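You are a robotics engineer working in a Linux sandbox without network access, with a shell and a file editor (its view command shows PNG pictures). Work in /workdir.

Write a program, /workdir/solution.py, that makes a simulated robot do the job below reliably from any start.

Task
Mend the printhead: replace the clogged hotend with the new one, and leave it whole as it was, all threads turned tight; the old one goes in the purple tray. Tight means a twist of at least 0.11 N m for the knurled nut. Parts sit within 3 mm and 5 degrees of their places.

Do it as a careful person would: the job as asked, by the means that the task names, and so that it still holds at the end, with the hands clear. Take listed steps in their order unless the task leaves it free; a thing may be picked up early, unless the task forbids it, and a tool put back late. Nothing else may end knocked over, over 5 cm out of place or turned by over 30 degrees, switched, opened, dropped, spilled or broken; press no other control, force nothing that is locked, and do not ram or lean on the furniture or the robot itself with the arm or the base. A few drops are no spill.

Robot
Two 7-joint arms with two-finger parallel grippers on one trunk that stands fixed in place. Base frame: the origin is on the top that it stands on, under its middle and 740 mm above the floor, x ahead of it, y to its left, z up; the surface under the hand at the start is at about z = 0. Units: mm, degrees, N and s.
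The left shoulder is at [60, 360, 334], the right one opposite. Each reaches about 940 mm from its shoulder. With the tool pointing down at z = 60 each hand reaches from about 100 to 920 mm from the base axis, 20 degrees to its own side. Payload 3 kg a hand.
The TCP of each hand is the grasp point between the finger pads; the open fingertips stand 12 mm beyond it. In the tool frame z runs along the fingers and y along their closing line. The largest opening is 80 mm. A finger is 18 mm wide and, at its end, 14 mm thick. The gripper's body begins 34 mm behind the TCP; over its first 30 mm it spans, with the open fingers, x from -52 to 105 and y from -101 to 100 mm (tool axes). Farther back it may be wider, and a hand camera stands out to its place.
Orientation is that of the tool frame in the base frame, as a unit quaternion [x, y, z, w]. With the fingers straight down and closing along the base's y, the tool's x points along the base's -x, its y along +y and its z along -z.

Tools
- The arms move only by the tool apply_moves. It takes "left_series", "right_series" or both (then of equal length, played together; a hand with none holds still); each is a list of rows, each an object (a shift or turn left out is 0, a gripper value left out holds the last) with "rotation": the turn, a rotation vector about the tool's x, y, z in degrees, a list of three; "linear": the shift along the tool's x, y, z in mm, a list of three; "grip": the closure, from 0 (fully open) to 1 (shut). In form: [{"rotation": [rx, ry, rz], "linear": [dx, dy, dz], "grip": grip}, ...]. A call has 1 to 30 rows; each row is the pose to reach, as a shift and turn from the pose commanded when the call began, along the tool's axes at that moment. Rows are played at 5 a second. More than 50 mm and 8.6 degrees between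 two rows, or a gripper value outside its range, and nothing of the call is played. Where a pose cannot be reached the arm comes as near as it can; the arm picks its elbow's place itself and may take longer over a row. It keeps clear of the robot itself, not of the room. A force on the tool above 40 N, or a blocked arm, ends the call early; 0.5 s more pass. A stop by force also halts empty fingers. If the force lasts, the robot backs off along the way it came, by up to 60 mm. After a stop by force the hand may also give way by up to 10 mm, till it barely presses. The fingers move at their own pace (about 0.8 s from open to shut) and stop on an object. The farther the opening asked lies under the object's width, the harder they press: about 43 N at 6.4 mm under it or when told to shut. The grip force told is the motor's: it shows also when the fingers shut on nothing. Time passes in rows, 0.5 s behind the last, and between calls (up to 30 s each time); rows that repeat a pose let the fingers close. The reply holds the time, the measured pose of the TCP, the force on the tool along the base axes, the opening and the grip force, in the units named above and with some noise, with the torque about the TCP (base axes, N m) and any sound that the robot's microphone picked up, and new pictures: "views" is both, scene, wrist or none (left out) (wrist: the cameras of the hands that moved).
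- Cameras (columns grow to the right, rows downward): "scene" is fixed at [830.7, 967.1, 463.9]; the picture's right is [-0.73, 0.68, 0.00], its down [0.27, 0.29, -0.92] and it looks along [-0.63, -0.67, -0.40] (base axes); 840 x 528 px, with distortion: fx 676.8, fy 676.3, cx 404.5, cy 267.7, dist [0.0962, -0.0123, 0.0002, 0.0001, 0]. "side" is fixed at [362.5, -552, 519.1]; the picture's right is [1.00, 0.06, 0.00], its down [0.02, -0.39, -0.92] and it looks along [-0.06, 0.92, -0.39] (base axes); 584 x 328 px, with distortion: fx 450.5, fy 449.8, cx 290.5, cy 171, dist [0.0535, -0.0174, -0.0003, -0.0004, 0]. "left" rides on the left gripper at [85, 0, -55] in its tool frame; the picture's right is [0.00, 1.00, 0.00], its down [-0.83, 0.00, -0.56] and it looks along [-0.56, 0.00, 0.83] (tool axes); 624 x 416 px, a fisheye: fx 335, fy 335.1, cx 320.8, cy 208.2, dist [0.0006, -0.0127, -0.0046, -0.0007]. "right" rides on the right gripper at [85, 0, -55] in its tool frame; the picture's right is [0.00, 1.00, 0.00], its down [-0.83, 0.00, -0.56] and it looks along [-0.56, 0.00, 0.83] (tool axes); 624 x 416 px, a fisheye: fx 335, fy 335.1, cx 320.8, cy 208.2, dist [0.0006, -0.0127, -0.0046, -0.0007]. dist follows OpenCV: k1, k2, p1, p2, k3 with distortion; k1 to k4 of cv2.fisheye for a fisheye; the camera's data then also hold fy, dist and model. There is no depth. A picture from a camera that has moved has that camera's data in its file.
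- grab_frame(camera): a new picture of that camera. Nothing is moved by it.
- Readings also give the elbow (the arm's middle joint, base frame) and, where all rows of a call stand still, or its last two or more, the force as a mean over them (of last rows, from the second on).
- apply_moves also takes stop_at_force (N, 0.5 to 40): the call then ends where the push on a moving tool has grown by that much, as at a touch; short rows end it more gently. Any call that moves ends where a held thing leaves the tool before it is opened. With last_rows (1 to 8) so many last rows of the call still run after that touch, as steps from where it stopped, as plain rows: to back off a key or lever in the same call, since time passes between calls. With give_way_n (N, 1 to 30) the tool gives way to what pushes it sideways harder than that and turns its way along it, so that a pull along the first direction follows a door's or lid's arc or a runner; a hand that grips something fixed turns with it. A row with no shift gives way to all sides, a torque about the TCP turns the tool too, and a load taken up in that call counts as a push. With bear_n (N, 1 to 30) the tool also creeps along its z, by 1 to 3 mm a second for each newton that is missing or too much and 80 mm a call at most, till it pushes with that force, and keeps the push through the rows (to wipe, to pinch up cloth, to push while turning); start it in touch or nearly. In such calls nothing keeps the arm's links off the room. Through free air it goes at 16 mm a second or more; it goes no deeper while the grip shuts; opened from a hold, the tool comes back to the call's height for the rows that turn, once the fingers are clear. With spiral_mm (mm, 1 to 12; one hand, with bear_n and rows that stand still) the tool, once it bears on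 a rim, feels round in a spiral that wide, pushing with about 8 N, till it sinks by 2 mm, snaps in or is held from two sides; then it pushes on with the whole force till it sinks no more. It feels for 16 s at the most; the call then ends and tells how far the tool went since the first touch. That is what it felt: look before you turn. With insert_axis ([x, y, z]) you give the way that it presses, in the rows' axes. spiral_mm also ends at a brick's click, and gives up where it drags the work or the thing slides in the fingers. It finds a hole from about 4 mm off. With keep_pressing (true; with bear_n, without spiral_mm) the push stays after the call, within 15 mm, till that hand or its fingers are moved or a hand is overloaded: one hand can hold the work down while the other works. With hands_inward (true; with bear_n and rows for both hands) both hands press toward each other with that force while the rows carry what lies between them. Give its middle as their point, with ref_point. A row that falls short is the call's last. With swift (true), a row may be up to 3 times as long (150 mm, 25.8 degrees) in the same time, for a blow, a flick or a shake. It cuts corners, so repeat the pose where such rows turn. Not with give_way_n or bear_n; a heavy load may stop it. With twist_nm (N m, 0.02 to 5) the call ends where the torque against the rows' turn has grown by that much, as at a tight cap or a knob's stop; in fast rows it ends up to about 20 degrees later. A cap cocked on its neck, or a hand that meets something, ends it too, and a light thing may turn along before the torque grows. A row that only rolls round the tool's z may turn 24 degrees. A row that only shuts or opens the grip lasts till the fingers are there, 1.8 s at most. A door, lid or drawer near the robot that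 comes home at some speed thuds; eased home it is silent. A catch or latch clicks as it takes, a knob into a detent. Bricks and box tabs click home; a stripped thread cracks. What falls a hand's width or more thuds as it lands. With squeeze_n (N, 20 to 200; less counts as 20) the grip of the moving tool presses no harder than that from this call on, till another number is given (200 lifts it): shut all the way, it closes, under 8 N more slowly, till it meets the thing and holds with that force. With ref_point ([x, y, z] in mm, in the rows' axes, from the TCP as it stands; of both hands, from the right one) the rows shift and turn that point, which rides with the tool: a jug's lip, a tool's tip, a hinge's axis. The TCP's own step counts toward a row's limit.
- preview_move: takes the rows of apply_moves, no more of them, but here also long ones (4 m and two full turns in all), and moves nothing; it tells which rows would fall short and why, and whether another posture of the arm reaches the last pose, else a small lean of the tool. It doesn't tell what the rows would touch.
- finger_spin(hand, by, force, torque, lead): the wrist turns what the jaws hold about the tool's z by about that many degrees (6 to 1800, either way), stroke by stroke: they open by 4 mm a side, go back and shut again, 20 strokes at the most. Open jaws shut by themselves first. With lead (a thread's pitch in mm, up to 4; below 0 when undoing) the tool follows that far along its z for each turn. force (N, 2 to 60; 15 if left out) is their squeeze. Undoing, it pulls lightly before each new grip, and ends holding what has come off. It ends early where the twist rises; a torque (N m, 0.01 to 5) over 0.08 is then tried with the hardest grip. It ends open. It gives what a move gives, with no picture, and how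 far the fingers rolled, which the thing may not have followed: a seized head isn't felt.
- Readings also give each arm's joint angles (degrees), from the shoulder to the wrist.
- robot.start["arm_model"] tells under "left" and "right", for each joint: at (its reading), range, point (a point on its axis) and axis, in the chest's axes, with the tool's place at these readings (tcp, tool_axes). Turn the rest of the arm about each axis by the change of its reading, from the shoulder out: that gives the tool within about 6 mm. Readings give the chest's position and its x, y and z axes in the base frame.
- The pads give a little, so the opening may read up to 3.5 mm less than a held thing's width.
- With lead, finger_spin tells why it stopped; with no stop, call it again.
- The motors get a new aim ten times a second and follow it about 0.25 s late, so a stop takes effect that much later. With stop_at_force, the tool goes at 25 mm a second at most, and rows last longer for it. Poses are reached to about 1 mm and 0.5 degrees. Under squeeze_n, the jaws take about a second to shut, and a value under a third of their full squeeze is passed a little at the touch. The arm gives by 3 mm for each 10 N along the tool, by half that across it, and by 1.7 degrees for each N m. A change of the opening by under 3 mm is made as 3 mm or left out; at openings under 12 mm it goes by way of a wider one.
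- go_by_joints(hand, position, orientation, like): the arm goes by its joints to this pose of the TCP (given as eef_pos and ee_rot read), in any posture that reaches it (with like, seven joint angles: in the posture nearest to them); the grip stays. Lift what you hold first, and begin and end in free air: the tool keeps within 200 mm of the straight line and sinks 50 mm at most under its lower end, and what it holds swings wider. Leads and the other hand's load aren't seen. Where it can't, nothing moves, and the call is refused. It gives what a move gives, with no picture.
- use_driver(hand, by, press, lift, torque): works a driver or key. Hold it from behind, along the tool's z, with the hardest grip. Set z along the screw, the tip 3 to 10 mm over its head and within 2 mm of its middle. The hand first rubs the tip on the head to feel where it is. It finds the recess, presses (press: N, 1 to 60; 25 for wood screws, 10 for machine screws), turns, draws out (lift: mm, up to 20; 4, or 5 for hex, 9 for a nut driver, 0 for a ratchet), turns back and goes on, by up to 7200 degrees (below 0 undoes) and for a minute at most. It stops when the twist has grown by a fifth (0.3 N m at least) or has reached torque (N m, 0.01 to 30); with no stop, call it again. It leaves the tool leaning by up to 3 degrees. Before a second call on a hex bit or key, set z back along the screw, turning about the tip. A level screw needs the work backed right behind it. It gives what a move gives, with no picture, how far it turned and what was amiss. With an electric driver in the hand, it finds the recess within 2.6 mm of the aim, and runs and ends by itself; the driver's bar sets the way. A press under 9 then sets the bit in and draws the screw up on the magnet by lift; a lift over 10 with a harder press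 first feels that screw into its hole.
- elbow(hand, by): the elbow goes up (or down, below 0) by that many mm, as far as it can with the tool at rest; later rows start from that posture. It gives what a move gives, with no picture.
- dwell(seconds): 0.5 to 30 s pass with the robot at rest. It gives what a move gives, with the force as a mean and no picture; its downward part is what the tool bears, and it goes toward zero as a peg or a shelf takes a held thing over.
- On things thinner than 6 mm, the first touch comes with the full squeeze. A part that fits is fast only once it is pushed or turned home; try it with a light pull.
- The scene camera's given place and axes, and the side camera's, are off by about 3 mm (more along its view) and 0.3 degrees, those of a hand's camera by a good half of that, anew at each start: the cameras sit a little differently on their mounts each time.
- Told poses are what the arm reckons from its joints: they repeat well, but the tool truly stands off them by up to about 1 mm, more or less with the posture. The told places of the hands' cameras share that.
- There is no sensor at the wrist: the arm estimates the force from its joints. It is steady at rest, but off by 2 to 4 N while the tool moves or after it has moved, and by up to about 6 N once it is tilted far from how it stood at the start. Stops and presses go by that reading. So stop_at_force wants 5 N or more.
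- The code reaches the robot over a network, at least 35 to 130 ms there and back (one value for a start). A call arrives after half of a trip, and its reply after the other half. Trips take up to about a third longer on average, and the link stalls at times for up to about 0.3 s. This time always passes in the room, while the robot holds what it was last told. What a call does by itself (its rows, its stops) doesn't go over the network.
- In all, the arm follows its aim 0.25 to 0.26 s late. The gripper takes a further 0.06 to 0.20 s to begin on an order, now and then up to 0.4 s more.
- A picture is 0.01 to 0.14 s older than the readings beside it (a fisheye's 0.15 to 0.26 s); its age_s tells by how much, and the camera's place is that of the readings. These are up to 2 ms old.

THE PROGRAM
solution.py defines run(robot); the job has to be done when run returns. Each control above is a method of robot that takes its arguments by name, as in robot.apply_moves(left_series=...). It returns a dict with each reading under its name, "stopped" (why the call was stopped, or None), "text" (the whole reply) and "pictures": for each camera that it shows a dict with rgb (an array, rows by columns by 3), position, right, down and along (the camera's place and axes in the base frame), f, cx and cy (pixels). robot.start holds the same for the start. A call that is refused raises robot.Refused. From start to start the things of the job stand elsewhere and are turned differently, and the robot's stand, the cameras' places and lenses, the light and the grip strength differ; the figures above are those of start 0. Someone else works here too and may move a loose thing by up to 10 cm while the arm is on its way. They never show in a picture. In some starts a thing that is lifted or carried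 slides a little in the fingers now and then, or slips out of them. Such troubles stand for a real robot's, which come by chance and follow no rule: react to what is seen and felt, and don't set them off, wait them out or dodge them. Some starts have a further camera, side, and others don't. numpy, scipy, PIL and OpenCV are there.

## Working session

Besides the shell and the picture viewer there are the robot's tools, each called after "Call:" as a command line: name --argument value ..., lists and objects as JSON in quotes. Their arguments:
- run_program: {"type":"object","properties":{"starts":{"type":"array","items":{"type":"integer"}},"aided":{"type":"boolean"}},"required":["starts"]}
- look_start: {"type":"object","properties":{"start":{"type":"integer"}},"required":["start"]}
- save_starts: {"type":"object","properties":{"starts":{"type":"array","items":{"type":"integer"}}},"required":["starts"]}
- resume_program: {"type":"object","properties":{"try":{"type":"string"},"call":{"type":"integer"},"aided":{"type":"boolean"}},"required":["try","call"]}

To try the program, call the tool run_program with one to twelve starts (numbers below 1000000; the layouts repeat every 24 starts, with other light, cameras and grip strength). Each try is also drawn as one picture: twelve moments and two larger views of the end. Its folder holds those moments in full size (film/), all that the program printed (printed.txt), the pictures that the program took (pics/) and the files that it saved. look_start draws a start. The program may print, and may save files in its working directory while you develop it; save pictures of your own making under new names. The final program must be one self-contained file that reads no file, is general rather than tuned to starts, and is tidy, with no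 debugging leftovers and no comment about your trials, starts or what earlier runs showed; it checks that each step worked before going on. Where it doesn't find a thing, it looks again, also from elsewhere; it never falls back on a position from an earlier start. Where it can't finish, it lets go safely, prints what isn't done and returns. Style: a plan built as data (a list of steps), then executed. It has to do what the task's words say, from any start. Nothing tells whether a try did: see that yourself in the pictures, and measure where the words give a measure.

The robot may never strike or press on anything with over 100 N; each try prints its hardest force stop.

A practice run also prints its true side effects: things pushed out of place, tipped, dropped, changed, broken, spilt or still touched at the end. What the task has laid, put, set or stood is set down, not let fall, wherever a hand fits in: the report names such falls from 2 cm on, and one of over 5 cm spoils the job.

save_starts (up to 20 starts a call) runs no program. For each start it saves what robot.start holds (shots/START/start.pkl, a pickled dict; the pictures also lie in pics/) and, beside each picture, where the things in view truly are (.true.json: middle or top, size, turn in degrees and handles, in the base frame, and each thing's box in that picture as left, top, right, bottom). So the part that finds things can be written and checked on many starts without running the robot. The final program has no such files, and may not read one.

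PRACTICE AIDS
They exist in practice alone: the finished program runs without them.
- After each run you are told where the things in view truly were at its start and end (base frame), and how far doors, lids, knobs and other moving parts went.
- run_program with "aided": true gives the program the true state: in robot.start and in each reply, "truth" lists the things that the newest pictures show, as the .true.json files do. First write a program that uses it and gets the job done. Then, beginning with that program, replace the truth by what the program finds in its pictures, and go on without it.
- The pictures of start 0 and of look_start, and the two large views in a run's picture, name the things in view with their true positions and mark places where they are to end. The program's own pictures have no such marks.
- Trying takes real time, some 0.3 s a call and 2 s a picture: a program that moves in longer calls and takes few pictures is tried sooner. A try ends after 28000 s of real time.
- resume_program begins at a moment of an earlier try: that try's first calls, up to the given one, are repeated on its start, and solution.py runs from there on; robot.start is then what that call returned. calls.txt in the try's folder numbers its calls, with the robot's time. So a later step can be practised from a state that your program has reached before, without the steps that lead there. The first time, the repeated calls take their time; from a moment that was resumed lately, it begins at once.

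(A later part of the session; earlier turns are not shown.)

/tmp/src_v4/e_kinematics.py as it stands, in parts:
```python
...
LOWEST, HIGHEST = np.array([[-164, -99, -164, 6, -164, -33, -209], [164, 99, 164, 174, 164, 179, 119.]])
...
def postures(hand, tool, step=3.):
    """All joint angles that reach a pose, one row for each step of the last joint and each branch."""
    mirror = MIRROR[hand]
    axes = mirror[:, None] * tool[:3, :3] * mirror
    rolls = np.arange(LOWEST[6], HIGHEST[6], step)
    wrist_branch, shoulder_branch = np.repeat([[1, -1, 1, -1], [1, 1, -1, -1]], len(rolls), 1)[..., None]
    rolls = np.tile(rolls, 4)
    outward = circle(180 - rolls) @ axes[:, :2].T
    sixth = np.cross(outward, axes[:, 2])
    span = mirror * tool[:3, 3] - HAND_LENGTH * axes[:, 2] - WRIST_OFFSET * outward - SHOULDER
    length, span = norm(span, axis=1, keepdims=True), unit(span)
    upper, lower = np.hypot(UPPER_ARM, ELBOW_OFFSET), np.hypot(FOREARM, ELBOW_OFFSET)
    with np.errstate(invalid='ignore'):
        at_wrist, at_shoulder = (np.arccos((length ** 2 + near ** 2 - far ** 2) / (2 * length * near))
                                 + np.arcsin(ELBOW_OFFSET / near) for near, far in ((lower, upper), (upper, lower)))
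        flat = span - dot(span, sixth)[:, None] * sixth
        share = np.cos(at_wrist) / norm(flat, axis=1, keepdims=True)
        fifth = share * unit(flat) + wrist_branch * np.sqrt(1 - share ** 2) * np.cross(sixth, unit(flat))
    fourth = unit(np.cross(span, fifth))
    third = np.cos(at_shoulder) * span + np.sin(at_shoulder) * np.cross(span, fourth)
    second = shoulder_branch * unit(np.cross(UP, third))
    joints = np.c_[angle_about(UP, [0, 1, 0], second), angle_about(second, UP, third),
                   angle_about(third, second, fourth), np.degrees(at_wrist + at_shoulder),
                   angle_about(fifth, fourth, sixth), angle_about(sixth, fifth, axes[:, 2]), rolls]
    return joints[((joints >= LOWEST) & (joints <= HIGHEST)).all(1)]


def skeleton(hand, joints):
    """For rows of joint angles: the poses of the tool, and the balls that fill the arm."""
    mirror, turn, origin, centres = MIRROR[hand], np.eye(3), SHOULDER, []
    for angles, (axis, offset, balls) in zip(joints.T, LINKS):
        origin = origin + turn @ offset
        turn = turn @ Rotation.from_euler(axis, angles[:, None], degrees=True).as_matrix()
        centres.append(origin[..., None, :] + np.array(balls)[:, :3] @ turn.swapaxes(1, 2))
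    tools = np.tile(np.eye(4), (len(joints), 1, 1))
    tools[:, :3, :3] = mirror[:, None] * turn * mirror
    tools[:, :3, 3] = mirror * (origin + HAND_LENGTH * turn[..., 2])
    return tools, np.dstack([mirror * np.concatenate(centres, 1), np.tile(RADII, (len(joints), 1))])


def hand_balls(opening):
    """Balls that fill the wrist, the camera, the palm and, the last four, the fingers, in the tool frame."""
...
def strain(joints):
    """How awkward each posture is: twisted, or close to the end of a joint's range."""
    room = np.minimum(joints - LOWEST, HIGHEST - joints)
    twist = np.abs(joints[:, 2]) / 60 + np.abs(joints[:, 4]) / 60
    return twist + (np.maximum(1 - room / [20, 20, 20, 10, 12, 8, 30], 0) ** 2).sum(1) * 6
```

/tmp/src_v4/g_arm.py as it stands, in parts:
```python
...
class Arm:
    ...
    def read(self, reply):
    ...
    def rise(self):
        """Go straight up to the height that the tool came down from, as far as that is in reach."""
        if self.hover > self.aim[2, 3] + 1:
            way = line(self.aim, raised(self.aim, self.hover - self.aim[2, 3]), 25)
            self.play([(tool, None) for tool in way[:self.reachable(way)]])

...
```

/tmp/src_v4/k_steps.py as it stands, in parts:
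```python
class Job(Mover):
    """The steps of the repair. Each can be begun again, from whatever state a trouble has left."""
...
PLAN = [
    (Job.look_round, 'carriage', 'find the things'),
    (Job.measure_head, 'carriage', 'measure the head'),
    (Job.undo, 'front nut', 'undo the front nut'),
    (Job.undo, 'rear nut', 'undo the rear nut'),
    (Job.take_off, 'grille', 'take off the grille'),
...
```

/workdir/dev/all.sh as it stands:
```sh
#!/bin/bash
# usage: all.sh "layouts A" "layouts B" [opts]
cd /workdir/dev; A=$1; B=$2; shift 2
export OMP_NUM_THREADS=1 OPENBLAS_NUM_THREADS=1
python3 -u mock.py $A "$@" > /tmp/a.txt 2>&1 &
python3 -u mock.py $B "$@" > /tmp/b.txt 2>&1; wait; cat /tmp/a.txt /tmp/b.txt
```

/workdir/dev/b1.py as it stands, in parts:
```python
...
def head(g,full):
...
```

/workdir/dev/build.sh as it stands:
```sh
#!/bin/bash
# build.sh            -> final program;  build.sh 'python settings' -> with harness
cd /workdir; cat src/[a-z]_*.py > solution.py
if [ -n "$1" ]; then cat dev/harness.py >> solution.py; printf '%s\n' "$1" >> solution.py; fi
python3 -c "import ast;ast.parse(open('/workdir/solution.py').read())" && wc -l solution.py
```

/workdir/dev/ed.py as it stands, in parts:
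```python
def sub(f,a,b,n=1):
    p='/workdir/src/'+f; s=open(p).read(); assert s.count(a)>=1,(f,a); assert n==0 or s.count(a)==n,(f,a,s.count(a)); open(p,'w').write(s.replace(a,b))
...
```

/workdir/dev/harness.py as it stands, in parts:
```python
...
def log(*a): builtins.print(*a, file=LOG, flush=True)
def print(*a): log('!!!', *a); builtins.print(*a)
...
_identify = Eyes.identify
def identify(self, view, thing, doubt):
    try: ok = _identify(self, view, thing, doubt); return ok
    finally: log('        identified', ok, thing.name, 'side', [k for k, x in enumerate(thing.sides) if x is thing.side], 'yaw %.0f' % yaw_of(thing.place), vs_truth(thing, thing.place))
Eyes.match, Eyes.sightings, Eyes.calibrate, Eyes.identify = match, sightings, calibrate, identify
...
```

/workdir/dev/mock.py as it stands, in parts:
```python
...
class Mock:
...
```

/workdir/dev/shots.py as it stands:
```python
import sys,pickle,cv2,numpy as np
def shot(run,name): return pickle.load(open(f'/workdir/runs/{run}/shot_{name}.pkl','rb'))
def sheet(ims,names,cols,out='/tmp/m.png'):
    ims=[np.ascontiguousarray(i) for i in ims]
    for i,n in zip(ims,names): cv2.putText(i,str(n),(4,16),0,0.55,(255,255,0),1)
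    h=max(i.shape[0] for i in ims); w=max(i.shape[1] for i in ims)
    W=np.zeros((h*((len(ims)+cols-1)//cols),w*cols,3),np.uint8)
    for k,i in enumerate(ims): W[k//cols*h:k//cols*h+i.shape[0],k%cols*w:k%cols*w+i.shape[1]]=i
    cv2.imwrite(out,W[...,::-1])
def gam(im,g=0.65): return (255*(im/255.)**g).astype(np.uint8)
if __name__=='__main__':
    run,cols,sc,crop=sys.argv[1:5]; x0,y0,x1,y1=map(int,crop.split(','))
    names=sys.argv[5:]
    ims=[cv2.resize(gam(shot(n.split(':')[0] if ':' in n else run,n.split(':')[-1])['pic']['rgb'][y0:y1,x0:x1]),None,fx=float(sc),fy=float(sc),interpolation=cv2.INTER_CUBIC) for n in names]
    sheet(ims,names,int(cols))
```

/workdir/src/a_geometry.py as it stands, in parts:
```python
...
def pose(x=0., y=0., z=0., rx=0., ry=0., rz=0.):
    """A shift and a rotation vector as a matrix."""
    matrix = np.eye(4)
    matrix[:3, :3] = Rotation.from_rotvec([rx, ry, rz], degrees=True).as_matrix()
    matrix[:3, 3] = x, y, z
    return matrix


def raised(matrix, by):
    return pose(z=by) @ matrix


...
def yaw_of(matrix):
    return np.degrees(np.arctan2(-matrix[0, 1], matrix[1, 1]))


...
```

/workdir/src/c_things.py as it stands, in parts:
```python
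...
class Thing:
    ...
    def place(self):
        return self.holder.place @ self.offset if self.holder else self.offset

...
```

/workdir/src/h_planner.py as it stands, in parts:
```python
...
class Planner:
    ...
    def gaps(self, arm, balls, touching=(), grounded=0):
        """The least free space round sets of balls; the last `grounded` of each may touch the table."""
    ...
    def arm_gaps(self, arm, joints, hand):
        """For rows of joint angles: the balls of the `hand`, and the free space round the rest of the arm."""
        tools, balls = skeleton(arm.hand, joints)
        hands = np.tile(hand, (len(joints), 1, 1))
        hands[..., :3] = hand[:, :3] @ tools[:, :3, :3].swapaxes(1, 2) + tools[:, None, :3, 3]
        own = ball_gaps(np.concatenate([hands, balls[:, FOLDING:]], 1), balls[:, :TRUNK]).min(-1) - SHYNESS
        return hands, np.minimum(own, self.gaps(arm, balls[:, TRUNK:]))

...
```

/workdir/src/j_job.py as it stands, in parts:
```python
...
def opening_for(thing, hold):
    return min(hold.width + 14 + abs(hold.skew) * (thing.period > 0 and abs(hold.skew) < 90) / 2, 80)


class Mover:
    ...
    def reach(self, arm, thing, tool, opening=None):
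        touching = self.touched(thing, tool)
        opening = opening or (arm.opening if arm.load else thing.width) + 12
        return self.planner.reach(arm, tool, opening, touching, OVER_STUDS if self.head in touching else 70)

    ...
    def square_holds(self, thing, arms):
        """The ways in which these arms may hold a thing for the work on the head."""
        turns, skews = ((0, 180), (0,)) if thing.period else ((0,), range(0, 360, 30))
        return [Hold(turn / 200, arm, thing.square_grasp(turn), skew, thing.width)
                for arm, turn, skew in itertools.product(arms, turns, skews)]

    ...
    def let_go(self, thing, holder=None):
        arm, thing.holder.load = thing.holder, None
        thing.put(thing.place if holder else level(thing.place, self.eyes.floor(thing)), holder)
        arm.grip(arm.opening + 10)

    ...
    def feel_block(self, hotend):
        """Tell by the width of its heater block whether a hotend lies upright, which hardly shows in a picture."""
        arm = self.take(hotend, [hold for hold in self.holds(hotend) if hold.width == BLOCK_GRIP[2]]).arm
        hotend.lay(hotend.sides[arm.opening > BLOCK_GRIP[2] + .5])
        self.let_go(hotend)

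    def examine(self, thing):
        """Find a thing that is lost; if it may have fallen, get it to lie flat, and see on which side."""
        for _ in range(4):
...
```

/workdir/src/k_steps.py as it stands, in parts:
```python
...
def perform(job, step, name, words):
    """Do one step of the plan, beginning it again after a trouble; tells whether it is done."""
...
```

```bash
cd /workdir/dev; python3 - <<'E'
from ed import *
sub('j_job', """        self.let_go(hotend)

    def examine""", """        self.let_go(hotend)
        arm.rise()

    def examine""")
E
cat ed.py; python3 - <<'E'
s=open('/workdir/dev/harness.py').read()
s=s.replace("    try: ok = _identify(self, view, thing, doubt); return ok\n","    ok = None\n    try: ok = _identify(self, view, thing, doubt); return ok\n")
open('/workdir/dev/harness.py','w').write(s)
E
cd /workdir; dev/build.sh; cat dev/lib.py | head -40; time dev/all.sh "3" "7" -v | cut -c1-260
```

```text
def sub(f,a,b,n=1):
    p='/workdir/src/'+f; s=open(p).read(); assert s.count(a)>=1,(f,a); assert n==0 or s.count(a)==n,(f,a,s.count(a)); open(p,'w').write(s.replace(a,b))
def cut(f,a,b,new):
    """replace from the start of a up to (not including) b"""
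    p='/workdir/src/'+f; s=open(p).read(); assert s.count(a)==1,(f,a,s.count(a)); i=s.index(a); j=s.index(b,i+1) if b else len(s); open(p,'w').write(s[:i]+new+s[j:])
1983 solution.py
import sys,glob,pickle,os,time; sys.path.insert(0,'/workdir/dev')
from shots import shot,sheet,gam
for _f in sorted(glob.glob('/workdir/src/[a-z]_*.py')): exec(compile(open(_f).read(),_f,'exec'))
np.set_printoptions(precision=2,suppress=True,linewidth=200)
OFF = {'head carriage': 24, 'neck clamp': 0, 'cooling duct': -9, 'clogged hotend': -3.5, 'new hotend': -3.5}
def tpose(s,name,k=0):
    c=[t for t in s['truth'] if t['name']==name][k]
    ctr=c.get('centre') or c['top']; z=c['foot_top_z'][0] if 'foot_top_z' in c else 0
    return pose(ctr[0],ctr[1],z,rz=c['yaw'])@pose(0,-OFF.get(name,0),0)
def view(s,mount=None): return View(s['pic'],s['p'],s['w'],CAMERA if mount is None else mount)
def draw(v,shape,place,sc=3,pad=25,size=None):
    px,n,_=sight(v,shape,place,[0]); off=np.arange(-2,2.1,.5); c=v.contrast(px,n,off); k=c.argmax(1)
    x0,y0=np.maximum(px.min(0)-pad,0).astype(int); x1,y1=np.minimum(px.max(0)+pad,[624,416]).astype(int)
    if size: sc=min(size/(x1-x0),size/(y1-y0))
    im=cv2.resize(gam(v.picture['rgb'][y0:y1,x0:x1]),None,fx=sc,fy=sc,interpolation=cv2.INTER_CUBIC)
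    for (u,w),kk,cc in zip(px,k,c.max(1)):
        cv2.circle(im,(int(((u-x0+.5)*sc-.5)*8),int(((w-y0+.5)*sc-.5)*8)),11,(0,0,255) if cc<4.5 else (0,255,0) if abs(off[kk])<.6 else (255,0,0),-1,cv2.LINE_AA,3)
    return im
  find the things                          5.7s cpu 30 sim 13 swings [290. 520.   0.] ('r', [37, 8, 20, 93, -1, 119, 2])
  get the head into easy reach             34.4s cpu 26 sim 5 swings [410.09 519.78   0.  ] ('l', [74, 63, -90, 143, 73, 69, 94])
  measure the head                         3.1s cpu 22 sim 7 swings [410.03 520.01  -0.  ] ('l', [-22, -8, -3, 159, -1, 29, 46])
  undo the front nut                       6.2s cpu 63 sim 2 swings [457.9  663.91   0.  ] ('l', [-52, 24, 13, 136, -15, 21, 79])
  undo the rear nut                        5.4s cpu 66 sim 2 swings [554.12 592.26   0.  ] ('l', [-30, 28, 4, 127, -5, 25, 78])
  take off the grille                      2.8s cpu 23 sim 2 swings [385.99 688.37   0.  ] ('l', [-63, 21, 15, 143, -18, 18, 83])
  take off the fan                         4.0s cpu 26 sim 4 swings [553.84 -31.98   0.  ] ('l', [44, 38, -6, 108, 7, 34, 14])
  take off the shroud                      4.6s cpu 29 sim 6 swings [194.15  40.17   0.  ] ('l', [41, 11, 19, 163, -27, 8, 67])
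      route 8.7s left None [ 43. -15.  28. 165.  15.  29.  37.] [ 81.  43. -98. 157.  60.  51.  91.] [[194.0, 40.0, 155.0], [389.0, 528.0, 155.0]] [60. 40.] None
      route 4.8s left 3 [ 43. -15.  28. 165.  15.  29.  37.] [ 75.  80. -95. 154.  81.  83.  81.] [[194.0, 40.0, 155.0], [389.0, 528.0, 155.0]] [60. 40.] None
  take off the cooling duct                16.9s cpu 33 sim 8 swings [626.4  568.02   0.  ] ('l', [-59, 43, 39, 112, -42, 40, 76])
  take off the neck clamp                  2.9s cpu 24 sim 3 swings [530.11 663.88   0.  ] ('l', [-29, 29, -4, 124, 4, 27, -11])
  put the clogged hotend in the purple tray 28.9s cpu 60 sim 13 swings [ 80.9 165.9   3.5] ('r', [32, 42, 52, 127, -57, 39, 25])
      route 0.7s right 4 [ 22.  30.  66. 130. -40.  45.  15.] [ 79.  44. -15.  80.  13.  57. 111.] [[81.0, 166.0, 155.0], [339.0, 314.0, 155.0]] [22. 26.] None
  put in the new hotend                    18.9s cpu 63 sim 17 swings [410.05 519.9   34.  ] ('l', [-21, -2, -3, 159, 0, 23, -44])
  put on the neck clamp                    1.6s cpu 22 sim 2 swings [428.87 512.97  45.  ] ('l', [-34, 0, 12, 156, 0, 24, -43])
      route 2.2s left 4 [-64.  32.  46. 114. -32.  47.  70.] [ 75.  80. -95. 154.  81.  83.  81.] [[627.0, 571.0, 155.0], [388.0, 528.0, 155.0]] [28. 34.] duct
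  put on the cooling duct                  3.8s cpu 32 sim 8 swings [391.27 526.8   45.  ] ('l', [74, 82, -90, 154, 87, 83, 80])
      route 9.2s left None [ 75.  82. -95. 154.  82.  85.  81.] [ 64. -14.   4. 166.   2.  28.  46.] [[388.0, 528.0, 155.0], [194.0, 40.0, 155.0]] [40. 70.] None
      route 8.3s left None [ 75.  82. -95. 154.  82.  85.  81.] [ 88. -15. -24. 165. -13.  29.  56.] [[388.0, 528.0, 155.0], [194.0, 40.0, 155.0]] [40. 70.] None
      route 6.8s left None [ 75.  82. -95. 154.  82.  85.  81.] [ 41. -16.  30. 165.  16.  29.  36.] [[388.0, 528.0, 155.0], [194.0, 40.0, 155.0]] [40. 58.] None
      route 3.9s left 4 [ 75.  82. -95. 154.  82.  85.  81.] [ 92.   5. -22. 165.   9.  11.  41.] [[388.0, 528.0, 155.0], [194.0, 40.0, 75.0]] [40. 22.] None
      route 0.6s left 4 [114.   6. -42. 164.  20.  12.  33.] [-22.  -8.  -3. 159.  -1.  29. -44.] [[194.0, 40.0, 75.0], [410.0, 520.0, 155.0]] [22. 37.] shroud
  put on the shroud                        33.8s cpu 34 sim 9 swings [410.05 519.94  59.  ] ('l', [-21, -2, -3, 159, 0, 23, -44])
  put on the fan                           1.3s cpu 29 sim 6 swings [410.14 520.2   69.  ] ('l', [-22, -2, -3, 159, 0, 23, -44])
  put on the grille                        0.9s cpu 24 sim 2 swings [410.33 520.14  84.  ] ('l', [-22, -2, -3, 159, 0, 23, -44])
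  turn the rear nut tight                  3.3s cpu 101 sim 2 swings [435.64 532.01  92.  ] ('l', [-104, 8, 76, 153, -19, 26, -169])
  turn the front nut tight                 3.5s cpu 101 sim 2 swings [384.61 508.19  92.  ] ('l', [-22, -6, -3, 164, -1, 22, -170])
  leave the head where it stood            0.9s cpu 20 sim 3 swings [287.81 518.81   0.  ] ('l', [-139, 61, 100, 163, -72, 66, -174])
  take the hands away                      0.5s cpu 7 sim 4 swings [287.81 518.81   0.  ]
3 OK  ['left'] sim 836 calls 463 swings 120 pics 61 strokes 42 cpu 183 max 34 leaflet 38 (put in the new hotend) slid [121.  -2.]
      Trying to take off the cooling duct: the left arm finds no way x1
      Trying to put on the shroud: the left arm finds no way x3
  find the things                          5.7s cpu 29 sim 13 swings [368. 448.   0.] ('r', [37, 8, 20, 93, -1, 119, 2])
  get the head into easy reach             49.3s cpu 25 sim 5 swings [367.93 527.77   0.  ] ('l', [92, 46, -99, 158, 63, 53, 59])
  measure the head                         2.8s cpu 17 sim 6 swings [368.03 527.99  -0.  ] ('l', [-30, -13, 1, 165, 1, 28, -179])
  undo the front nut                       4.7s cpu 62 sim 2 swings [440.07 671.9    0.  ] ('l', [-42, 23, 2, 138, -3, 19, 83])
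  undo the rear nut                        5.4s cpu 66 sim 2 swings [512.31 599.97   0.  ] ('l', [-39, 25, 9, 134, -11, 22, 82])
  take off the grille                      2.0s cpu 19 sim 2 swings [559.71 527.73   0.  ] ('l', [-17, 26, -2, 131, 2, 23, 55])
  take off the fan                         3.7s cpu 24 sim 2 swings [535.89 431.25   0.  ] ('l', [-5, 22, -3, 140, 4, 18, -71])
  take off the shroud                      3.4s cpu 26 sim 3 swings [656.21 479.76   0.  ] ('l', [-65, 59, 58, 108, -65, 53, 56])
  take off the cooling duct                2.0s cpu 23 sim 3 swings [368.13 696.17   0.  ] ('l', [-25, 19, -20, 144, 20, 19, 58])
  take off the neck clamp                  3.0s cpu 23 sim 2 swings [511.74 672.41   0.  ] ('l', [-37, 27, 2, 127, -2, 26, -3])
      route 2.2s left 2 [-26. -13.  -3. 165.  -1.  28.  96.] [  68.  -11.   -0.  163.   -0.   29. -169.] [[368.0, 528.0, 155.0], [200.0, 24.0, 155.0]] [23. 67.] old hotend
  put the clogged hotend in the purple tray 30.4s cpu 66 sim 13 swings [ 80.9 165.9   3.5] ('r', [39, 36, 45, 129, -49, 33, 21])
      preview short left [117.  29. -36. 146.  60.  19. -88.] [201.26 -24.53  21.5 ] -> [201.26 -24.53 155.  ] [201.26 -24.53 155.  ] ['thread_on', 'bring', 'approach', 'rise', 'reachable']
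      preview short left [164.   4. -92. 154.   9.  26. -50.] [201.26 -24.53 132.75] -> [201.26 -24.53 155.  ] [201.26 -24.53 155.  ] ['bring', 'approach', 'travel', 'rise', 'reachable']
  put in the new hotend                    29.8s cpu 70 sim 16 swings [367.98 527.89  34.  ] ('l', [-30, -7, 2, 165, 1, 22, -89])
  put on the neck clamp                    0.7s cpu 25 sim 2 swings [377.93 510.48  45.  ] ('l', [-21, -7, -5, 165, -2, 22, 96])
  put on the cooling duct                  0.7s cpu 22 sim 2 swings [358.02 545.25  45.  ] ('l', [-38, -7, 6, 165, 2, 22, 86])
  put on the shroud                        1.0s cpu 25 sim 4 swings [368.   527.92  59.  ] ('l', [-30, -7, 1, 165, 0, 22, 91])
  put on the fan                           0.7s cpu 28 sim 2 swings [368.24 528.06  69.  ] ('l', [-30, -7, 1, 165, 0, 22, 91])
  put on the grille                        0.6s cpu 20 sim 2 swings [368.34 527.89  84.  ] ('l', [-30, -7, 1, 165, 0, 22, 91])
  turn the rear nut tight                  4.5s cpu 98 sim 2 swings [395.36 520.72  92.  ] ('l', [-70, -6, 47, 161, 11, 23, -171])
  turn the front nut tight                 4.2s cpu 100 sim 2 swings [340.96 535.27  92.  ] ('l', [-33, -10, 1, 169, 0, 21, -164])
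      preview short left [-67. -19.  56. 162.  30.  32.  81.] [401.94 469.39 155.  ] -> [401.94 469.39  62.  ] [401.94 469.39  62.  ] ['slide_head', 'visit', 'hover', 'approach', 'reachable']
  leave the head where it stood            1.3s cpu 26 sim 3 swings [364.32 448.58   0.  ] ('l', [116, 30, -108, 161, 25, 41, 104])
  take the hands away                      0.0s cpu 7 sim 2 swings [364.32 448.58   0.  ]
7 OK  ['left'] sim 802 calls 433 swings 90 pics 61 strokes 42 cpu 156 max 49 leaflet 29 (put in the new hotend) slid [ 2. 79.]
      Trying to leave the head where it stood: the left hand does not get down to the carriage x1Traceback (most recent call last):
  File "<stdin>", line 2, in <module>
  File "/workdir/dev/ed.py", line 2, in sub
    p='/workdir/src/'+f; s=open(p).read(); assert s.count(a)>=1,(f,a); assert n==0 or s.count(a)==n,(f,a,s.count(a)); open(p,'w').write(s.replace(a,b))
                           ~~~~^^^
FileNotFoundError: [Errno 2] No such file or directory: '/workdir/src/j_job'

real	3m4.658s
user	5m37.710s
sys	0m0.965s
```

```bash
cd /workdir/dev; python3 - <<'E'
from ed import *
sub('j_job.py', """        self.let_go(hotend)

    def examine""", """        self.let_go(hotend)
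        arm.rise()

    def examine""")
E
cat > z1.py <<'E'
from mock import *
import mock
l=int(sys.argv[1]); mock.W=W=Mock(l); job=W.job=Job(W)
for step in PLAN[:3]: perform(job,*step)
print(job.head.place[:3,3], yaw_of(job.head.place))
arm=job.arms[0]
for n in ('duct','clamp','shroud','old hotend'):
    t=job.things[n]
    for h in job.square_holds(t,[arm]):
        tool=t.place@h.grasp; r=job.reach(arm,t,tool,opening_for(t,h)); print(n,h.cost,round(r.cost,1),r.joints)
        if n=='duct':
            for z in (tool[2,3],75,105,132,155):
                T=raised(tool,z-tool[2,3]); J=postures('left',T,5.); J=J[np.abs(J[:,2])<30]
                if len(J):
                    hb=hand_balls(66); hands,g=job.planner.arm_gaps(arm,J,hb); k=np.abs(J[:,2]).argmin()
                    print('   ',z,J[k].round(),'armgap',g[k].round(),'hand',job.planner.gaps(arm,hands[k],[t,job.head],4).round(), strain(J)[k].round(1))
                else: print('   ',z,'none')
E
python3 z1.py 3
```

```text
[410.03 520.01  -0.  ] -109.99999999999997
duct 0.0 2.9 [ 80.59  42.86 -98.43 156.69  60.43  50.67  91.  ]
    62.49999999999999 [ -15.   27.  -16.  128. -164.  -26.  -64.] armgap 157.0 hand 95.0 8.8
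    75 [ -13.   26.  -18.  129. -164.  -28.  -64.] armgap 160.0 hand 103.0 9.4
    105 [  -8.   22.  -23.  129. -164.  -31.  -64.] armgap 160.0 hand 103.0 12.7
    132 none
    155 none
duct 0.9 2.8 [-140.46   29.05  104.96  158.48  -47.02   39.89  -14.  ]
    62.49999999999999 [-23.   9.  -3. 161.   3.  10. -49.] armgap 123.0 hand 95.0 0.1
    75 [-21.   6.  -5. 161.   3.  13. -49.] armgap 123.0 hand 107.0 0.1
    105 [  -8.   22.  -23.  129. -164.  -31.  116.] armgap 160.0 hand 132.0 17.5
    132 [-37.  -6.  11. 162.   3.  24. -49.] armgap 131.0 hand 152.0 0.2
    155 [-34. -10.   7. 162.   3.  29. -49.] armgap 139.0 hand 152.0 0.2
clamp 0.0 3.2 [-122.43   46.81   93.17  150.86  -63.15   54.68 -179.  ]
clamp 0.9 0.8 [-32.32  -5.64  10.14 156.25   2.03  29.32 -44.  ]
shroud 0.0 2.9 [ 78.21  48.61 -94.95 153.27  64.58  55.84  91.  ]
shroud 0.9 0.4 [-21.87  -7.78  -2.85 158.86  -0.8   28.91 -44.  ]
old hotend 0.0 2.9 [ 78.18  48.72 -94.9  153.21  64.65  55.94  91.  ]
old hotend 0.9 0.4 [-22.01  -7.74  -2.66 158.81  -0.74  28.92 -44.  ]
```

```bash
cd /workdir/dev; cat > z2.py <<'E'
from lib import *
rng=np.random.default_rng(0)
for r in (360,400,500,650):
    T=pose(60+r,360,100,rz=30)@pose(ry=180)
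    t=time.time()
    for _ in range(50): J5=postures('left',T,5.)
    t5=(time.time()-t)/50; t=time.time()
    for _ in range(50): J1=postures('left',T,1.)
    t1=(time.time()-t)/50
    J5=J5[np.abs(J5[:,2])<110]; J1=J1[np.abs(J1[:,2])<110]
    run=np.cumsum(np.minimum(norm(np.diff(J1,axis=0,prepend=np.inf),axis=1),16)); K=J1[np.unique(run//16,return_index=True)[1]]
    d=norm(np.diff(J5,axis=0),axis=1); d1=norm(np.diff(K,axis=0),axis=1)
    print(r,len(J5),len(J1),len(K),'%.1f %.1f ms'%(t5*1e3,t1*1e3),np.percentile(d,[10,50,90]),np.percentile(d1,[10,50,90]))
E
python3 z2.py; grep -n "postures(" ../src/*
```

```text
360 49 255 56 1.8 3.3 ms [ 9.36 10.54 77.59] [ 13.27  16.34 279.67]
400 30 153 43 1.8 3.4 ms [11.68 15.05 38.3 ] [ 13.69  16.49 311.69]
500 21 109 29 1.8 3.5 ms [14.59 16.6  43.03] [14.06 16.41 18.61]
650 15 81 22 1.7 3.3 ms [15.46 16.01 21.84] [13.55 16.12 18.58]
../src/e_kinematics.py:27:def postures(hand, tool, step=3.):
../src/e_kinematics.py:86:    joints = postures(hand, turn @ pose(distance, ry=180 + pitch), 1.)
../src/h_planner.py:53:        joints = postures(arm.hand, tool, 5.) if gap > 0 else np.zeros((0, 7))
```

```bash
cd /workdir/dev; python3 - <<'E'
from ed import *
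sub('e_kinematics.py','''def postures(hand, tool, step=3.):
    """All joint angles that reach a pose, one row for each step of the last joint and each branch."""''','''def postures(hand, tool):
    """All joint angles that reach a pose, one row for each degree of the last joint and each branch."""''')
sub('e_kinematics.py','np.arange(LOWEST[6], HIGHEST[6], step)','np.arange(LOWEST[6], HIGHEST[6])')
sub('e_kinematics.py','ry=180 + pitch), 1.)','ry=180 + pitch))')
sub('e_kinematics.py','''def skeleton(hand, joints):''','''def thinned(joints, step):
    """Those of a run of postures that are about `step` degrees apart."""
    run = np.cumsum(np.minimum(norm(np.diff(joints, axis=0, prepend=np.inf), axis=1), step))
    return joints[np.unique(run // step, return_index=True)[1]]


def skeleton(hand, joints):''')
sub('h_planner.py','''        joints = postures(arm.hand, tool, 5.) if gap > 0 else np.zeros((0, 7))
        joints = joints[np.abs(joints[:, 2]) < 110]
''','''        joints = postures(arm.hand, tool) if gap > 0 else np.zeros((0, 7))
        joints = thinned(joints[np.abs(joints[:, 2]) < 110], 16)
''')
E
sed -i "s/postures('left',T,5.)/postures('left',T)/" z1.py; time python3 z1.py 3
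```

```text
[350.03 623.93   0.  ] -109.99999999999997
duct 0.0 2.7 [  70.46   20.   -109.54  157.54   34.74   34.43   90.  ]
    62.5 [-46.  10.   1. 158.  -0.  11. 115.] armgap 121.0 hand 53.0 4.5
    75 [-46.   8.   1. 159.  -1.  14. 115.] armgap 132.0 hand 64.0 4.5
    105 [-52.   1.   7. 159.  -1.  19. 115.] armgap 151.0 hand 91.0 4.6
    132 [-42.  -4.  -3. 160.  -1.  24. 115.] armgap 157.0 hand 117.0 4.6
    155 [-44.  -8.  -2. 159.  -1.  29. 115.] armgap 158.0 hand 139.0 4.5
duct 0.9 0.6 [-43.75  -8.22  -1.71 159.37  -0.51  28.85 -65.  ]
    62.5 [-46.  10.   1. 158.  -0.  11. -65.] armgap 121.0 hand 45.0 0.0
    75 [-46.   8.   1. 159.  -1.  14. -65.] armgap 132.0 hand 57.0 0.0
    105 [-52.   1.   7. 159.  -1.  19. -65.] armgap 151.0 hand 87.0 0.1
    132 [-42.  -4.  -3. 160.  -1.  24. -65.] armgap 157.0 hand 114.0 0.1
    155 [-44.  -8.  -2. 159.  -1.  29. -65.] armgap 158.0 hand 137.0 0.0
clamp 0.0 2.6 [ 62.65  28.79 -95.89 152.56  46.94  40.97  87.  ]
clamp 0.9 0.6 [-34.09  -5.22  -5.88 155.81  -1.09  29.38 -59.  ]
shroud 0.0 2.6 [  65.25   24.61 -100.89  154.94   41.86   37.8    88.  ]
shroud 0.9 0.5 [-35.01  -6.71  -7.64 157.55  -1.83  29.11 -61.  ]
old hotend 0.0 2.6 [  65.2    24.67 -100.79  154.89   41.94   37.84   88.  ]
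old hotend 0.9 0.5 [-35.21  -6.68  -7.37 157.52  -1.76  29.11 -61.  ]
real	0m52.258s
user	0m52.127s
sys	0m0.393s
```

```bash
cd /workdir; cat > dev/x5.py <<'E'
STOP = 3
def EXTRA(job):
    for step in PLAN[-2:]:
        log('==== extra', step[2]); perform(job, *step)
E
dev/build.sh "$(cat dev/x5.py)"
```

```text
2083 solution.py
```

Call:
run_program --starts '[218,219,216,235]' --aided true

```text
start 218: the program ran to its end; ended at 142 s after 79 calls; force stops 0; side effects: none; picture: runs/022_start218/film.png
truly, at the start (base frame, mm): head carriage middle [242.0, 286.0, 51.0], turned -143.0 degrees; new hotend middle [48.0, 181.0, 11.0], turned -16.0 degrees; neck clamp middle [240.0, 289.0, 52.0], turned -143.0 degrees; cooling duct middle [210.0, 328.0, 52.0], turned -143.0 degrees; fan shroud middle [228.0, 305.0, 64.0], turned -143.0 degrees; head fan middle [228.0, 305.0, 76.0], turned -143.0 degrees; fan grille middle [228.0, 305.0, 88.0], turned -143.0 degrees; knurled nut middle [256.0, 301.0, 98.0], turned -143.0 degrees; knurled nut middle [200.0, 309.0, 98.0], turned -143.0 degrees; clogged hotend middle [226.0, 308.0, 45.0], turned -143.0 degrees; purple tray top [190.0, 25.0, 4.0], turned -93.0 degrees; leaflet middle [509.0, 417.0, 133.0], turned -101.0 degrees; sun gear middle [470.0, 45.0, 19.0], turned -95.0 degrees; purple tray middle [190.0, 25.0, 14.0], turned -93.0 degrees
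truly, at the end (base frame, mm): head carriage middle [244.0, 282.0, 51.0], turned -143.0 degrees; new hotend middle [48.0, 181.0, 11.0], turned -16.0 degrees; neck clamp middle [242.0, 285.0, 52.0], turned -143.0 degrees; cooling duct middle [212.0, 324.0, 52.0], turned -143.0 degrees; fan shroud middle [230.0, 301.0, 64.0], turned -143.0 degrees; head fan middle [230.0, 301.0, 76.0], turned -143.0 degrees; fan grille middle [230.0, 301.0, 88.0], turned -143.0 degrees; knurled nut middle [258.0, 297.0, 98.0], turned -143.0 degrees; knurled nut middle [202.0, 304.0, 98.0], turned -143.0 degrees; clogged hotend middle [228.0, 303.0, 45.0], turned -142.0 degrees; purple tray top [190.0, 25.0, 4.0], turned -93.0 degrees
finished, real 421 s, clock 142

start 219: the program ran to its end; ended at 175 s after 81 calls; force stops 0; side effects: none; picture: runs/022_start219/film.png
truly, at the start (base frame, mm): head carriage middle [311.0, 512.0, 51.0], turned -107.0 degrees; new hotend middle [341.0, 315.0, 11.0], turned 131.0 degrees; neck clamp middle [307.0, 513.0, 52.0], turned -107.0 degrees; cooling duct middle [260.0, 527.0, 52.0], turned -107.0 degrees; fan shroud middle [288.0, 519.0, 64.0], turned -107.0 degrees; head fan middle [288.0, 519.0, 76.0], turned -107.0 degrees; fan grille middle [288.0, 519.0, 88.0], turned -107.0 degrees; knurled nut middle [313.0, 532.0, 98.0], turned -107.0 degrees; knurled nut middle [263.0, 506.0, 98.0], turned -107.0 degrees; clogged hotend middle [284.0, 520.0, 45.0], turned -107.0 degrees; purple tray top [81.0, 166.0, 4.0], turned -138.0 degrees; leaflet middle [533.0, 275.0, 133.0], turned -142.0 degrees; sun gear middle [293.0, -18.0, 19.0], turned -140.0 degrees; leaflet middle [793.0, -121.0, 133.0], turned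 45.0 degrees
truly, at the end (base frame, mm): head carriage middle [311.0, 512.0, 51.0], turned -108.0 degrees; new hotend middle [341.0, 315.0, 11.0], turned 131.0 degrees; neck clamp middle [308.0, 514.0, 52.0], turned -108.0 degrees; cooling duct middle [261.0, 529.0, 52.0], turned -108.0 degrees; fan shroud middle [289.0, 520.0, 64.0], turned -108.0 degrees; head fan middle [289.0, 520.0, 76.0], turned -108.0 degrees; fan grille middle [289.0, 520.0, 88.0], turned -108.0 degrees; knurled nut middle [314.0, 533.0, 98.0], turned -108.0 degrees; knurled nut middle [263.0, 507.0, 98.0], turned -108.0 degrees; clogged hotend middle [285.0, 521.0, 45.0], turned -108.0 degrees; purple tray top [81.0, 166.0, 4.0], turned -138.0 degrees
finished, real 571 s, clock 175

start 216: the program ran to its end; ended at 160 s after 78 calls; force stops 0; side effects: none; picture: runs/022_start216/film.png
truly, at the start (base frame, mm): head carriage middle [350.0, 514.0, 51.0], turned -69.0 degrees; new hotend middle [226.0, 354.0, 11.0], turned 117.0 degrees; neck clamp middle [346.0, 513.0, 52.0], turned -69.0 degrees; cooling duct middle [300.0, 495.0, 52.0], turned -69.0 degrees; fan shroud middle [327.0, 505.0, 64.0], turned -69.0 degrees; head fan middle [327.0, 505.0, 76.0], turned -69.0 degrees; fan grille middle [327.0, 505.0, 88.0], turned -69.0 degrees; knurled nut middle [339.0, 531.0, 98.0], turned -69.0 degrees; knurled nut middle [316.0, 480.0, 98.0], turned -69.0 degrees; clogged hotend middle [324.0, 504.0, 45.0], turned -69.0 degrees; purple tray top [81.0, 166.0, 4.0], turned -138.0 degrees; leaflet middle [522.0, 178.0, 133.0], turned -151.0 degrees; leaflet middle [793.0, -121.0, 133.0], turned 45.0 degrees; sun gear middle [293.0, -18.0, 19.0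], turned -140.0 degrees
truly, at the end (base frame, mm): head carriage middle [353.0, 516.0, 51.0], turned -69.0 degrees; new hotend middle [226.0, 354.0, 11.0], turned 117.0 degrees; neck clamp middle [350.0, 514.0, 52.0], turned -69.0 degrees; cooling duct middle [304.0, 497.0, 52.0], turned -69.0 degrees; fan shroud middle [331.0, 507.0, 64.0], turned -69.0 degrees; head fan middle [331.0, 507.0, 76.0], turned -69.0 degrees; fan grille middle [331.0, 507.0, 88.0], turned -69.0 degrees; knurled nut middle [343.0, 533.0, 98.0], turned -69.0 degrees; knurled nut middle [320.0, 481.0, 98.0], turned -69.0 degrees; clogged hotend middle [328.0, 506.0, 45.0], turned -69.0 degrees; purple tray top [81.0, 166.0, 4.0], turned -138.0 degrees
finished, real 527 s, clock 160

start 235: the program ran to its end; ended at 173 s after 80 calls; force stops 0; side effects: none; picture: runs/022_start235/film.png
truly, at the start (base frame, mm): head carriage middle [321.0, 479.0, 51.0], turned -99.0 degrees; new hotend middle [166.0, 289.0, 11.0], turned -72.0 degrees; neck clamp middle [317.0, 480.0, 52.0], turned -99.0 degrees; cooling duct middle [269.0, 487.0, 52.0], turned -99.0 degrees; fan shroud middle [297.0, 483.0, 64.0], turned -99.0 degrees; head fan middle [297.0, 483.0, 76.0], turned -99.0 degrees; fan grille middle [297.0, 483.0, 88.0], turned -99.0 degrees; knurled nut middle [320.0, 500.0, 98.0], turned -99.0 degrees; knurled nut middle [275.0, 466.0, 98.0], turned -99.0 degrees; clogged hotend middle [294.0, 484.0, 45.0], turned -99.0 degrees; purple tray top [81.0, 166.0, 4.0], turned -138.0 degrees; leaflet middle [504.0, 187.0, 133.0], turned -117.0 degrees; leaflet middle [793.0, -121.0, 133.0], turned 45.0 degrees; sun gear middle [293.0, -18.0, 19.0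], turned -140.0 degrees
truly, at the end (base frame, mm): head carriage middle [323.0, 482.0, 51.0], turned -100.0 degrees; new hotend middle [166.0, 289.0, 11.0], turned -72.0 degrees; neck clamp middle [319.0, 483.0, 52.0], turned -100.0 degrees; cooling duct middle [270.0, 491.0, 52.0], turned -100.0 degrees; fan shroud middle [299.0, 486.0, 64.0], turned -100.0 degrees; head fan middle [299.0, 486.0, 76.0], turned -100.0 degrees; fan grille middle [299.0, 486.0, 88.0], turned -100.0 degrees; knurled nut middle [322.0, 502.0, 98.0], turned -100.0 degrees; knurled nut middle [276.0, 469.0, 98.0], turned -100.0 degrees; clogged hotend middle [296.0, 486.0, 45.0], turned -100.0 degrees; purple tray top [81.0, 166.0, 4.0], turned -138.0 degrees
finished, real 581 s, clock 173
```

```bash
cd /workdir/runs; for d in 022_*; do echo == $d; grep -E "slide_head|!!!|REFUSED|PREVIEW|calibrated|leant" $d/log.txt | cut -c1-210 | head -22; done 2>&1 | head -70
```

```text
== 022_start216
 39  94.4  6+11s l move<straddle<slide_head [391.7 531.5 132.2] n1 e[ 0.3  0.3 -0.2] F [-1 -1  2] w 55.9 0.0 [ -29   -5    2  161    0   25 -187]
 40  98.7  0+10s l feel<straddle<slide_head [391.2 531.9  61.6] n19 e[-0.1 -0.3  0.4] F [-1  0  1] w 55.9 0.1 [ -29   10    1  160   -1   11 -186]
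 41  99.7  0+ 6s l grip<close_on<slide_head [391.6 531.4  61.7] n1 e[0.1 0.3 0.3] F [ 2 -2  2] w 42.2 21.6 [ -28   10    1  160   -1   11 -186]
 43 103.1  0+37s l slide_head<make_room<_run_code [466.2 525.5  61.2] n14 e[-3.4 -1.5  0.8] F [-10   1   1] w 42.2 21.0 [ -23   16    0  148    0   16 -182]
 44 104.4  0+10s l grip<let_go<slide_head [466.2 525.6  61.2] n1 e[-3.4 -1.6  0.8] F [-2  0  0] w 52.2 0.0 [ -23   16    0  148    0   16 -182]
 46 105.8  0+ 3s l rise<slide_head<make_room [469.4 525.1 155.5] n4 e[-0.5 -0.  -0.5] F [ 0  0 -1] w 52.2 0.0 [ -23    0    1  148    0   31 -182]
 47 106.6  0+ 2s l grip<look<slide_head [469.6 525.2 155.2] n1 e[-0.3 -0.  -0.2] F [-1 -1 -1] w 52.2 0.0 [ -23    1    1  148    0   31 -182]
      pic 8 look<slide_head<make_room
        calibrated left [ 1.1   0.69  1.03 -0.08  0.08 -0.03] table -0.01 true d[-0.   0.9] dz -0.0 dyaw -0.0 tilt 0
 67 142.3  0+ 2s l move<straddle<slide_head [463.8 524.8 131.8] n1 e[-0.1 -0.3  0.2] F [-1  0  1] w 55.9 0.1 [ -20    4   -3  150    1   27 -183]
 68 146.7  0+ 8s l feel<straddle<slide_head [464.3 524.4  62.2] n19 e[ 0.3  0.3 -0.2] F [-1 -1  1] w 55.9 0.0 [ -24   16    2  148   -1   16 -182]
 69 147.6  0+ 7s l grip<close_on<slide_head [464.2 524.6  62.3] n1 e[ 0.2  0.1 -0.3] F [ 0 -1  2] w 42.2 21.6 [ -24   16    2  148   -1   16 -182]
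 71 150.8  0+36s l slide_head<put_back<EXTRA [394.  531.5  62.7] n13 e[ 2.4  1.1 -0.7] F [ 9 -2  0] w 42.2 21.7 [ -29   10    1  160   -1   10 -185]
 72 152.2  0+ 9s l grip<let_go<slide_head [393.9 531.4  62.6] n1 e[ 2.3  1.2 -0.6] F [1 0 0] w 52.2 0.1 [ -29   10    1  160   -1   10 -186]
 74 153.4  0+ 3s l rise<slide_head<put_back [390.8 531.8 132.1] n3 e[-0.5 -0.3 -0.1] F [-1  0 -2] w 52.2 0.1 [ -29   -5    2  161    0   24 -187]
 75 154.1  0+ 2s l grip<look<slide_head [391.  531.9 131.9] n1 e[-0.3 -0.4  0.1] F [-1  0 -2] w 52.2 0.0 [ -29   -5    2  161    0   24 -187]
      pic 14 look<slide_head<put_back
!!! finished, real 527 s, clock 160
== 022_start218
 35  61.5  5+ 6s r move<straddle<slide_head [270.4 251.1 132.2] n1 e[-0.3  0.1 -0.2] F [-1  0  0] w 56.0 0.3 [ 78  32  -7 105   5  44 -59]
 36  66.0  0+11s r feel<straddle<slide_head [270.5 251.   61.7] n19 e[-0.2  0.1  0.3] F [0 1 1] w 56.0 0.0 [ 76  39  -6 104   6  37 -60]
 37  67.0  0+ 9s r grip<close_on<slide_head [269.4 250.4  61.6] n1 e[-0.4  1.3  0.4] F [-2 -2  2] w 42.0 20.0 [ 76  39  -6 104   6  37 -60]
 39  69.2  0+25s r slide_head<make_room<_run_code [267.8 214.7  61.4] n7 e[-2.1 -1.9  0.6] F [ 1 12 -1] w 42.0 20.4 [ 76  35  -6 113   7  32 -64]
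 40  70.6  0+11s r grip<let_go<slide_head [267.8 214.7  61.3] n1 e[-2.1 -1.9  0.7] F [ 0  2 -1] w 52.0 0.0 [ 76  35  -6 113   7  32 -64]
 42  72.2  0+ 3s r rise<slide_head<make_room [267.5 211.4 154.4] n4 e[0.3 0.5 0.6] F [ 1  0 -1] w 52.0 0.0 [ 76  24  -6 114   4  42 -63]
 43  73.2  0+ 3s r grip<look<slide_head [267.5 211.7 154.8] n1 e[0.  0.3 0.2] F [ 1  0 -1] w 52.0 0.0 [ 76  24  -6 114   4  42 -63]
      pic 8 look<slide_head<make_room
        calibrated right [ 1.68  0.74 -2.61 -0.   -0.09  0.19] table -0.44 true d[-0.4 -0.6] dz -0.4 dyaw -0.2 tilt 0
 66 118.8  0+ 3s r move<straddle<slide_head [267.7 214.8 132. ] n1 e[ 0.2 -0.2  0. ] F [0 1 1] w 56.0 0.2 [ 75  26  -5 114   4  40 -61]
 67 123.2  0+ 9s r feel<straddle<slide_head [267.  214.9  61.3] n19 e[-0.3  0.3  0.3] F [0 1 1] w 56.0 0.1 [ 74  34  -4 113   4  32 -61]
 68 124.4  0+10s r grip<close_on<slide_head [267.3 215.   61.5] n1 e[-0.2 -0.   0.1] F [0 1 1] w 42.0 20.1 [ 74  34  -4 113   4  32 -61]
 70 126.7  0+19s r slide_head<put_back<EXTRA [270.7 247.   60.8] n7 e[3.1 2.3 0.8] F [ -3 -15   2] w 42.0 20.2 [ 74  39  -4 105   4  36 -59]
 71 128.2  0+11s r grip<let_go<slide_head [270.7 247.   60.7] n1 e[3.1 2.3 0.9] F [-1 -1  0] w 52.0 0.0 [ 74  39  -4 105   4  36 -59]
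 73 129.8  0+ 3s r rise<slide_head<put_back [270.8 250.5 154.3] n4 e[0.4 0.1 0.7] F [-1 -1 -1] w 52.0 0.0 [ 74  29  -3 105   2  46 -57]
 74 130.6  0+ 2s r grip<look<slide_head [270.8 250.7 154.4] n1 e[0.2 0.  0.6] F [-1 -1 -1] w 52.0 0.0 [ 74  29  -3 105   2  46 -57]
      pic 14 look<slide_head<put_back
!!! finished, real 421 s, clock 142
== 022_start219
 39  95.1  2+ 5s l move<straddle<slide_head [351.1 497.6 132.4] n1 e[-0.5 -0.5 -0.4] F [-1  1  3] w 56.2 0.1 [ 88  51 -97 164  71  54  90]
 40  99.6  0+10s l feel<straddle<slide_head [351.3 497.   61.7] n19 e[-0.1  0.   0.3] F [-1  1 -1] w 56.2 0.1 [ 73  48 -76 160  86  46  82]
 41 100.8  0+ 9s l grip<close_on<slide_head [351.7 497.4  61.9] n1 e[ 0.1 -0.5  0.1] F [0 3 0] w 42.1 23.4 [ 73  48 -76 160  86  46  82]
 43 105.8  0+53s l slide_head<make_room<_run_code [411.6 598.8  61.4] n21 e[-1.5  2.5  0.6] F [-5 -6  1] w 42.5 25.0 [ 48  54 -71 143  79  51  76]
 44 107.4  0+12s l grip<let_go<slide_head [411.5 598.8  61.4] n1 e[-1.6  2.6  0.6] rot[ 0.1 -0.4 -1.1] F [-2  0  1] w 52.2 0.1 [ 48  54 -71 143  79  51  76]
 46 109.1  0+ 4s l rise<slide_head<make_room [412.7 600.4 155.2] n4 e[-1.   0.7 -0.2] F [-1  1  0] w 52.2 0.1 [ 60  51 -90 146  65  59  81]
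 47 109.9  0+ 2s l grip<look<slide_head [412.8 600.5 155.1] n1 e[-1.   0.5 -0.1] F [-1  1  0] w 52.2 0.0 [ 60  51 -90 146  65  59  81]
      pic 8 look<slide_head<make_room
        calibrated left [-1.95 -0.24 -3.34  0.02  0.08  0.02] table -0.09 true d[-0.5  0.2] dz -0.1 dyaw 0.2 tilt 0
 70 152.6  0+ 2s l move<straddle<slide_head [411.2 598.6 132.3] n1 e[-0.1  0.1 -0.3] F [-1 -1  1] w 56.2 0.1 [ 56  38 -83 147  58  45  88]
 71 157.1  0+ 8s l feel<straddle<slide_head [410.6 599.3  61.9] n19 e[-0.9 -0.4  0. ] F [-1  0  2] w 56.2 0.0 [ 41  41 -65 144  70  39  80]
 72 158.3  0+10s l grip<close_on<slide_head [410.6 599.2  61.9] n1 e[-0.9 -0.3  0. ] F [-1  0  2] w 42.1 18.7 [ 41  41 -65 144  70  39  80]
 74 163.0  0+48s l slide_head<put_back<EXTRA [352.3 498.9  61.8] n20 e[ 0.3 -2.1  0.1] F [4 8 0] w 42.1 23.5 [ 64  30 -71 161  76  30  84]
 75 164.4  0+ 7s l grip<let_go<slide_head [352.3 498.8  61.7] n1 e[ 0.3 -2.   0.2] F [-2  1  0] w 51.8 0.1 [ 64  30 -71 161  76  30  84]
 77 166.0  0+ 3s l rise<slide_head<put_back [350.5 496.8 154.8] n4 e[-0.8  0.4  0.2] F [-2  2  1] w 51.8 0.0 [  96   41 -109  166   58   47   98]
 78 166.8  0+ 2s l grip<look<slide_head [350.8 497.3 155. ] n1 e[-0.7 -0.1 -0. ] F [-2  2  1] w 51.8 0.1 [  96   41 -109  165   58   47   98]
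      pic 14 look<slide_head<put_back
!!! finished, real 571 s, clock 175
== 022_start235
 40  91.5  1+ 3s l move<straddle<slide_head [364.  473.2 132.1] n1 e[-0.7  0.1 -0.1] F [-1  0  0] w 56.0 0.0 [ 89  77 -92 162  84  78  99]
 41  95.8  0+ 8s l feel<straddle<slide_head [364.7 473.1  62.1] n19 e[-0.   0.1 -0.1] F [ 0  1 -1] w 56.0 0.1 [ 85  76 -78 160  97  73  96]
 42  97.8  0+15s l grip<close_on<slide_head [364.7 472.7  62. ] n1 e[ 0.1  0.5 -0. ] F [-1  1 -1] w 42.0 23.3 [ 85  76 -78 160  97  73  96]
 44 102.5  0+52s l slide_head<make_room<_run_code [463.8 531.1  61.7] n20 e[-2.9  1.6  0.3] F [-10  -6   0] w 42.0 23.2 [ 65  81 -79 140  92  76  96]
 45 103.9  0+10s l grip<let_go<slide_head [463.8 531.2  61.7] n1 e[-2.9  1.5  0.3] F [ 0  0 -1] w 52.1 0.0 [ 65  81 -79 140  93  76  96]
 47 105.4  0+ 3s l rise<slide_head<make_room [466.1 532.2 156. ] n4 e[-0.8  0.1 -1. ] F [ 1  1 -1] w 52.1 0.0 [ 68  78 -92 142  81  82  97]
 48 106.2  0+ 1s l grip<look<slide_head [466.2 532.5 155.4] n1 e[-0.7 -0.2 -0.4] F [ 1  2 -1] w 52.1 0.0 [ 68  78 -92 142  81  82  97]
      pic 8 look<slide_head<make_room
        calibrated left [ 0.58 -0.49  4.57 -0.1  -0.05  0.01] table 0.15 true d[0.8 0.5] dz 0.2 dyaw -0.1 tilt 0
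 69 151.2  0+ 2s l move<straddle<slide_head [464.  531.1 131.6] n1 e[-0.4  0.4  0.4] F [ 0  1 -2] w 56.0 0.1 [-108   32   80  145  -53   42 -175]
 70 155.6  0+10s l feel<straddle<slide_head [464.5 531.4  62.1] n19 e[0.  0.  0.1] F [0 0 0] w 56.0 0.0 [ -93   37   60  142  -65   36 -167]
 71 157.3  0+14s l grip<close_on<slide_head [464.5 531.4  62.2] n1 e[ 0.  0. -0.] F [ 0 -1  0] w 42.0 22.4 [ -93   37   60  142  -65   36 -167]
```

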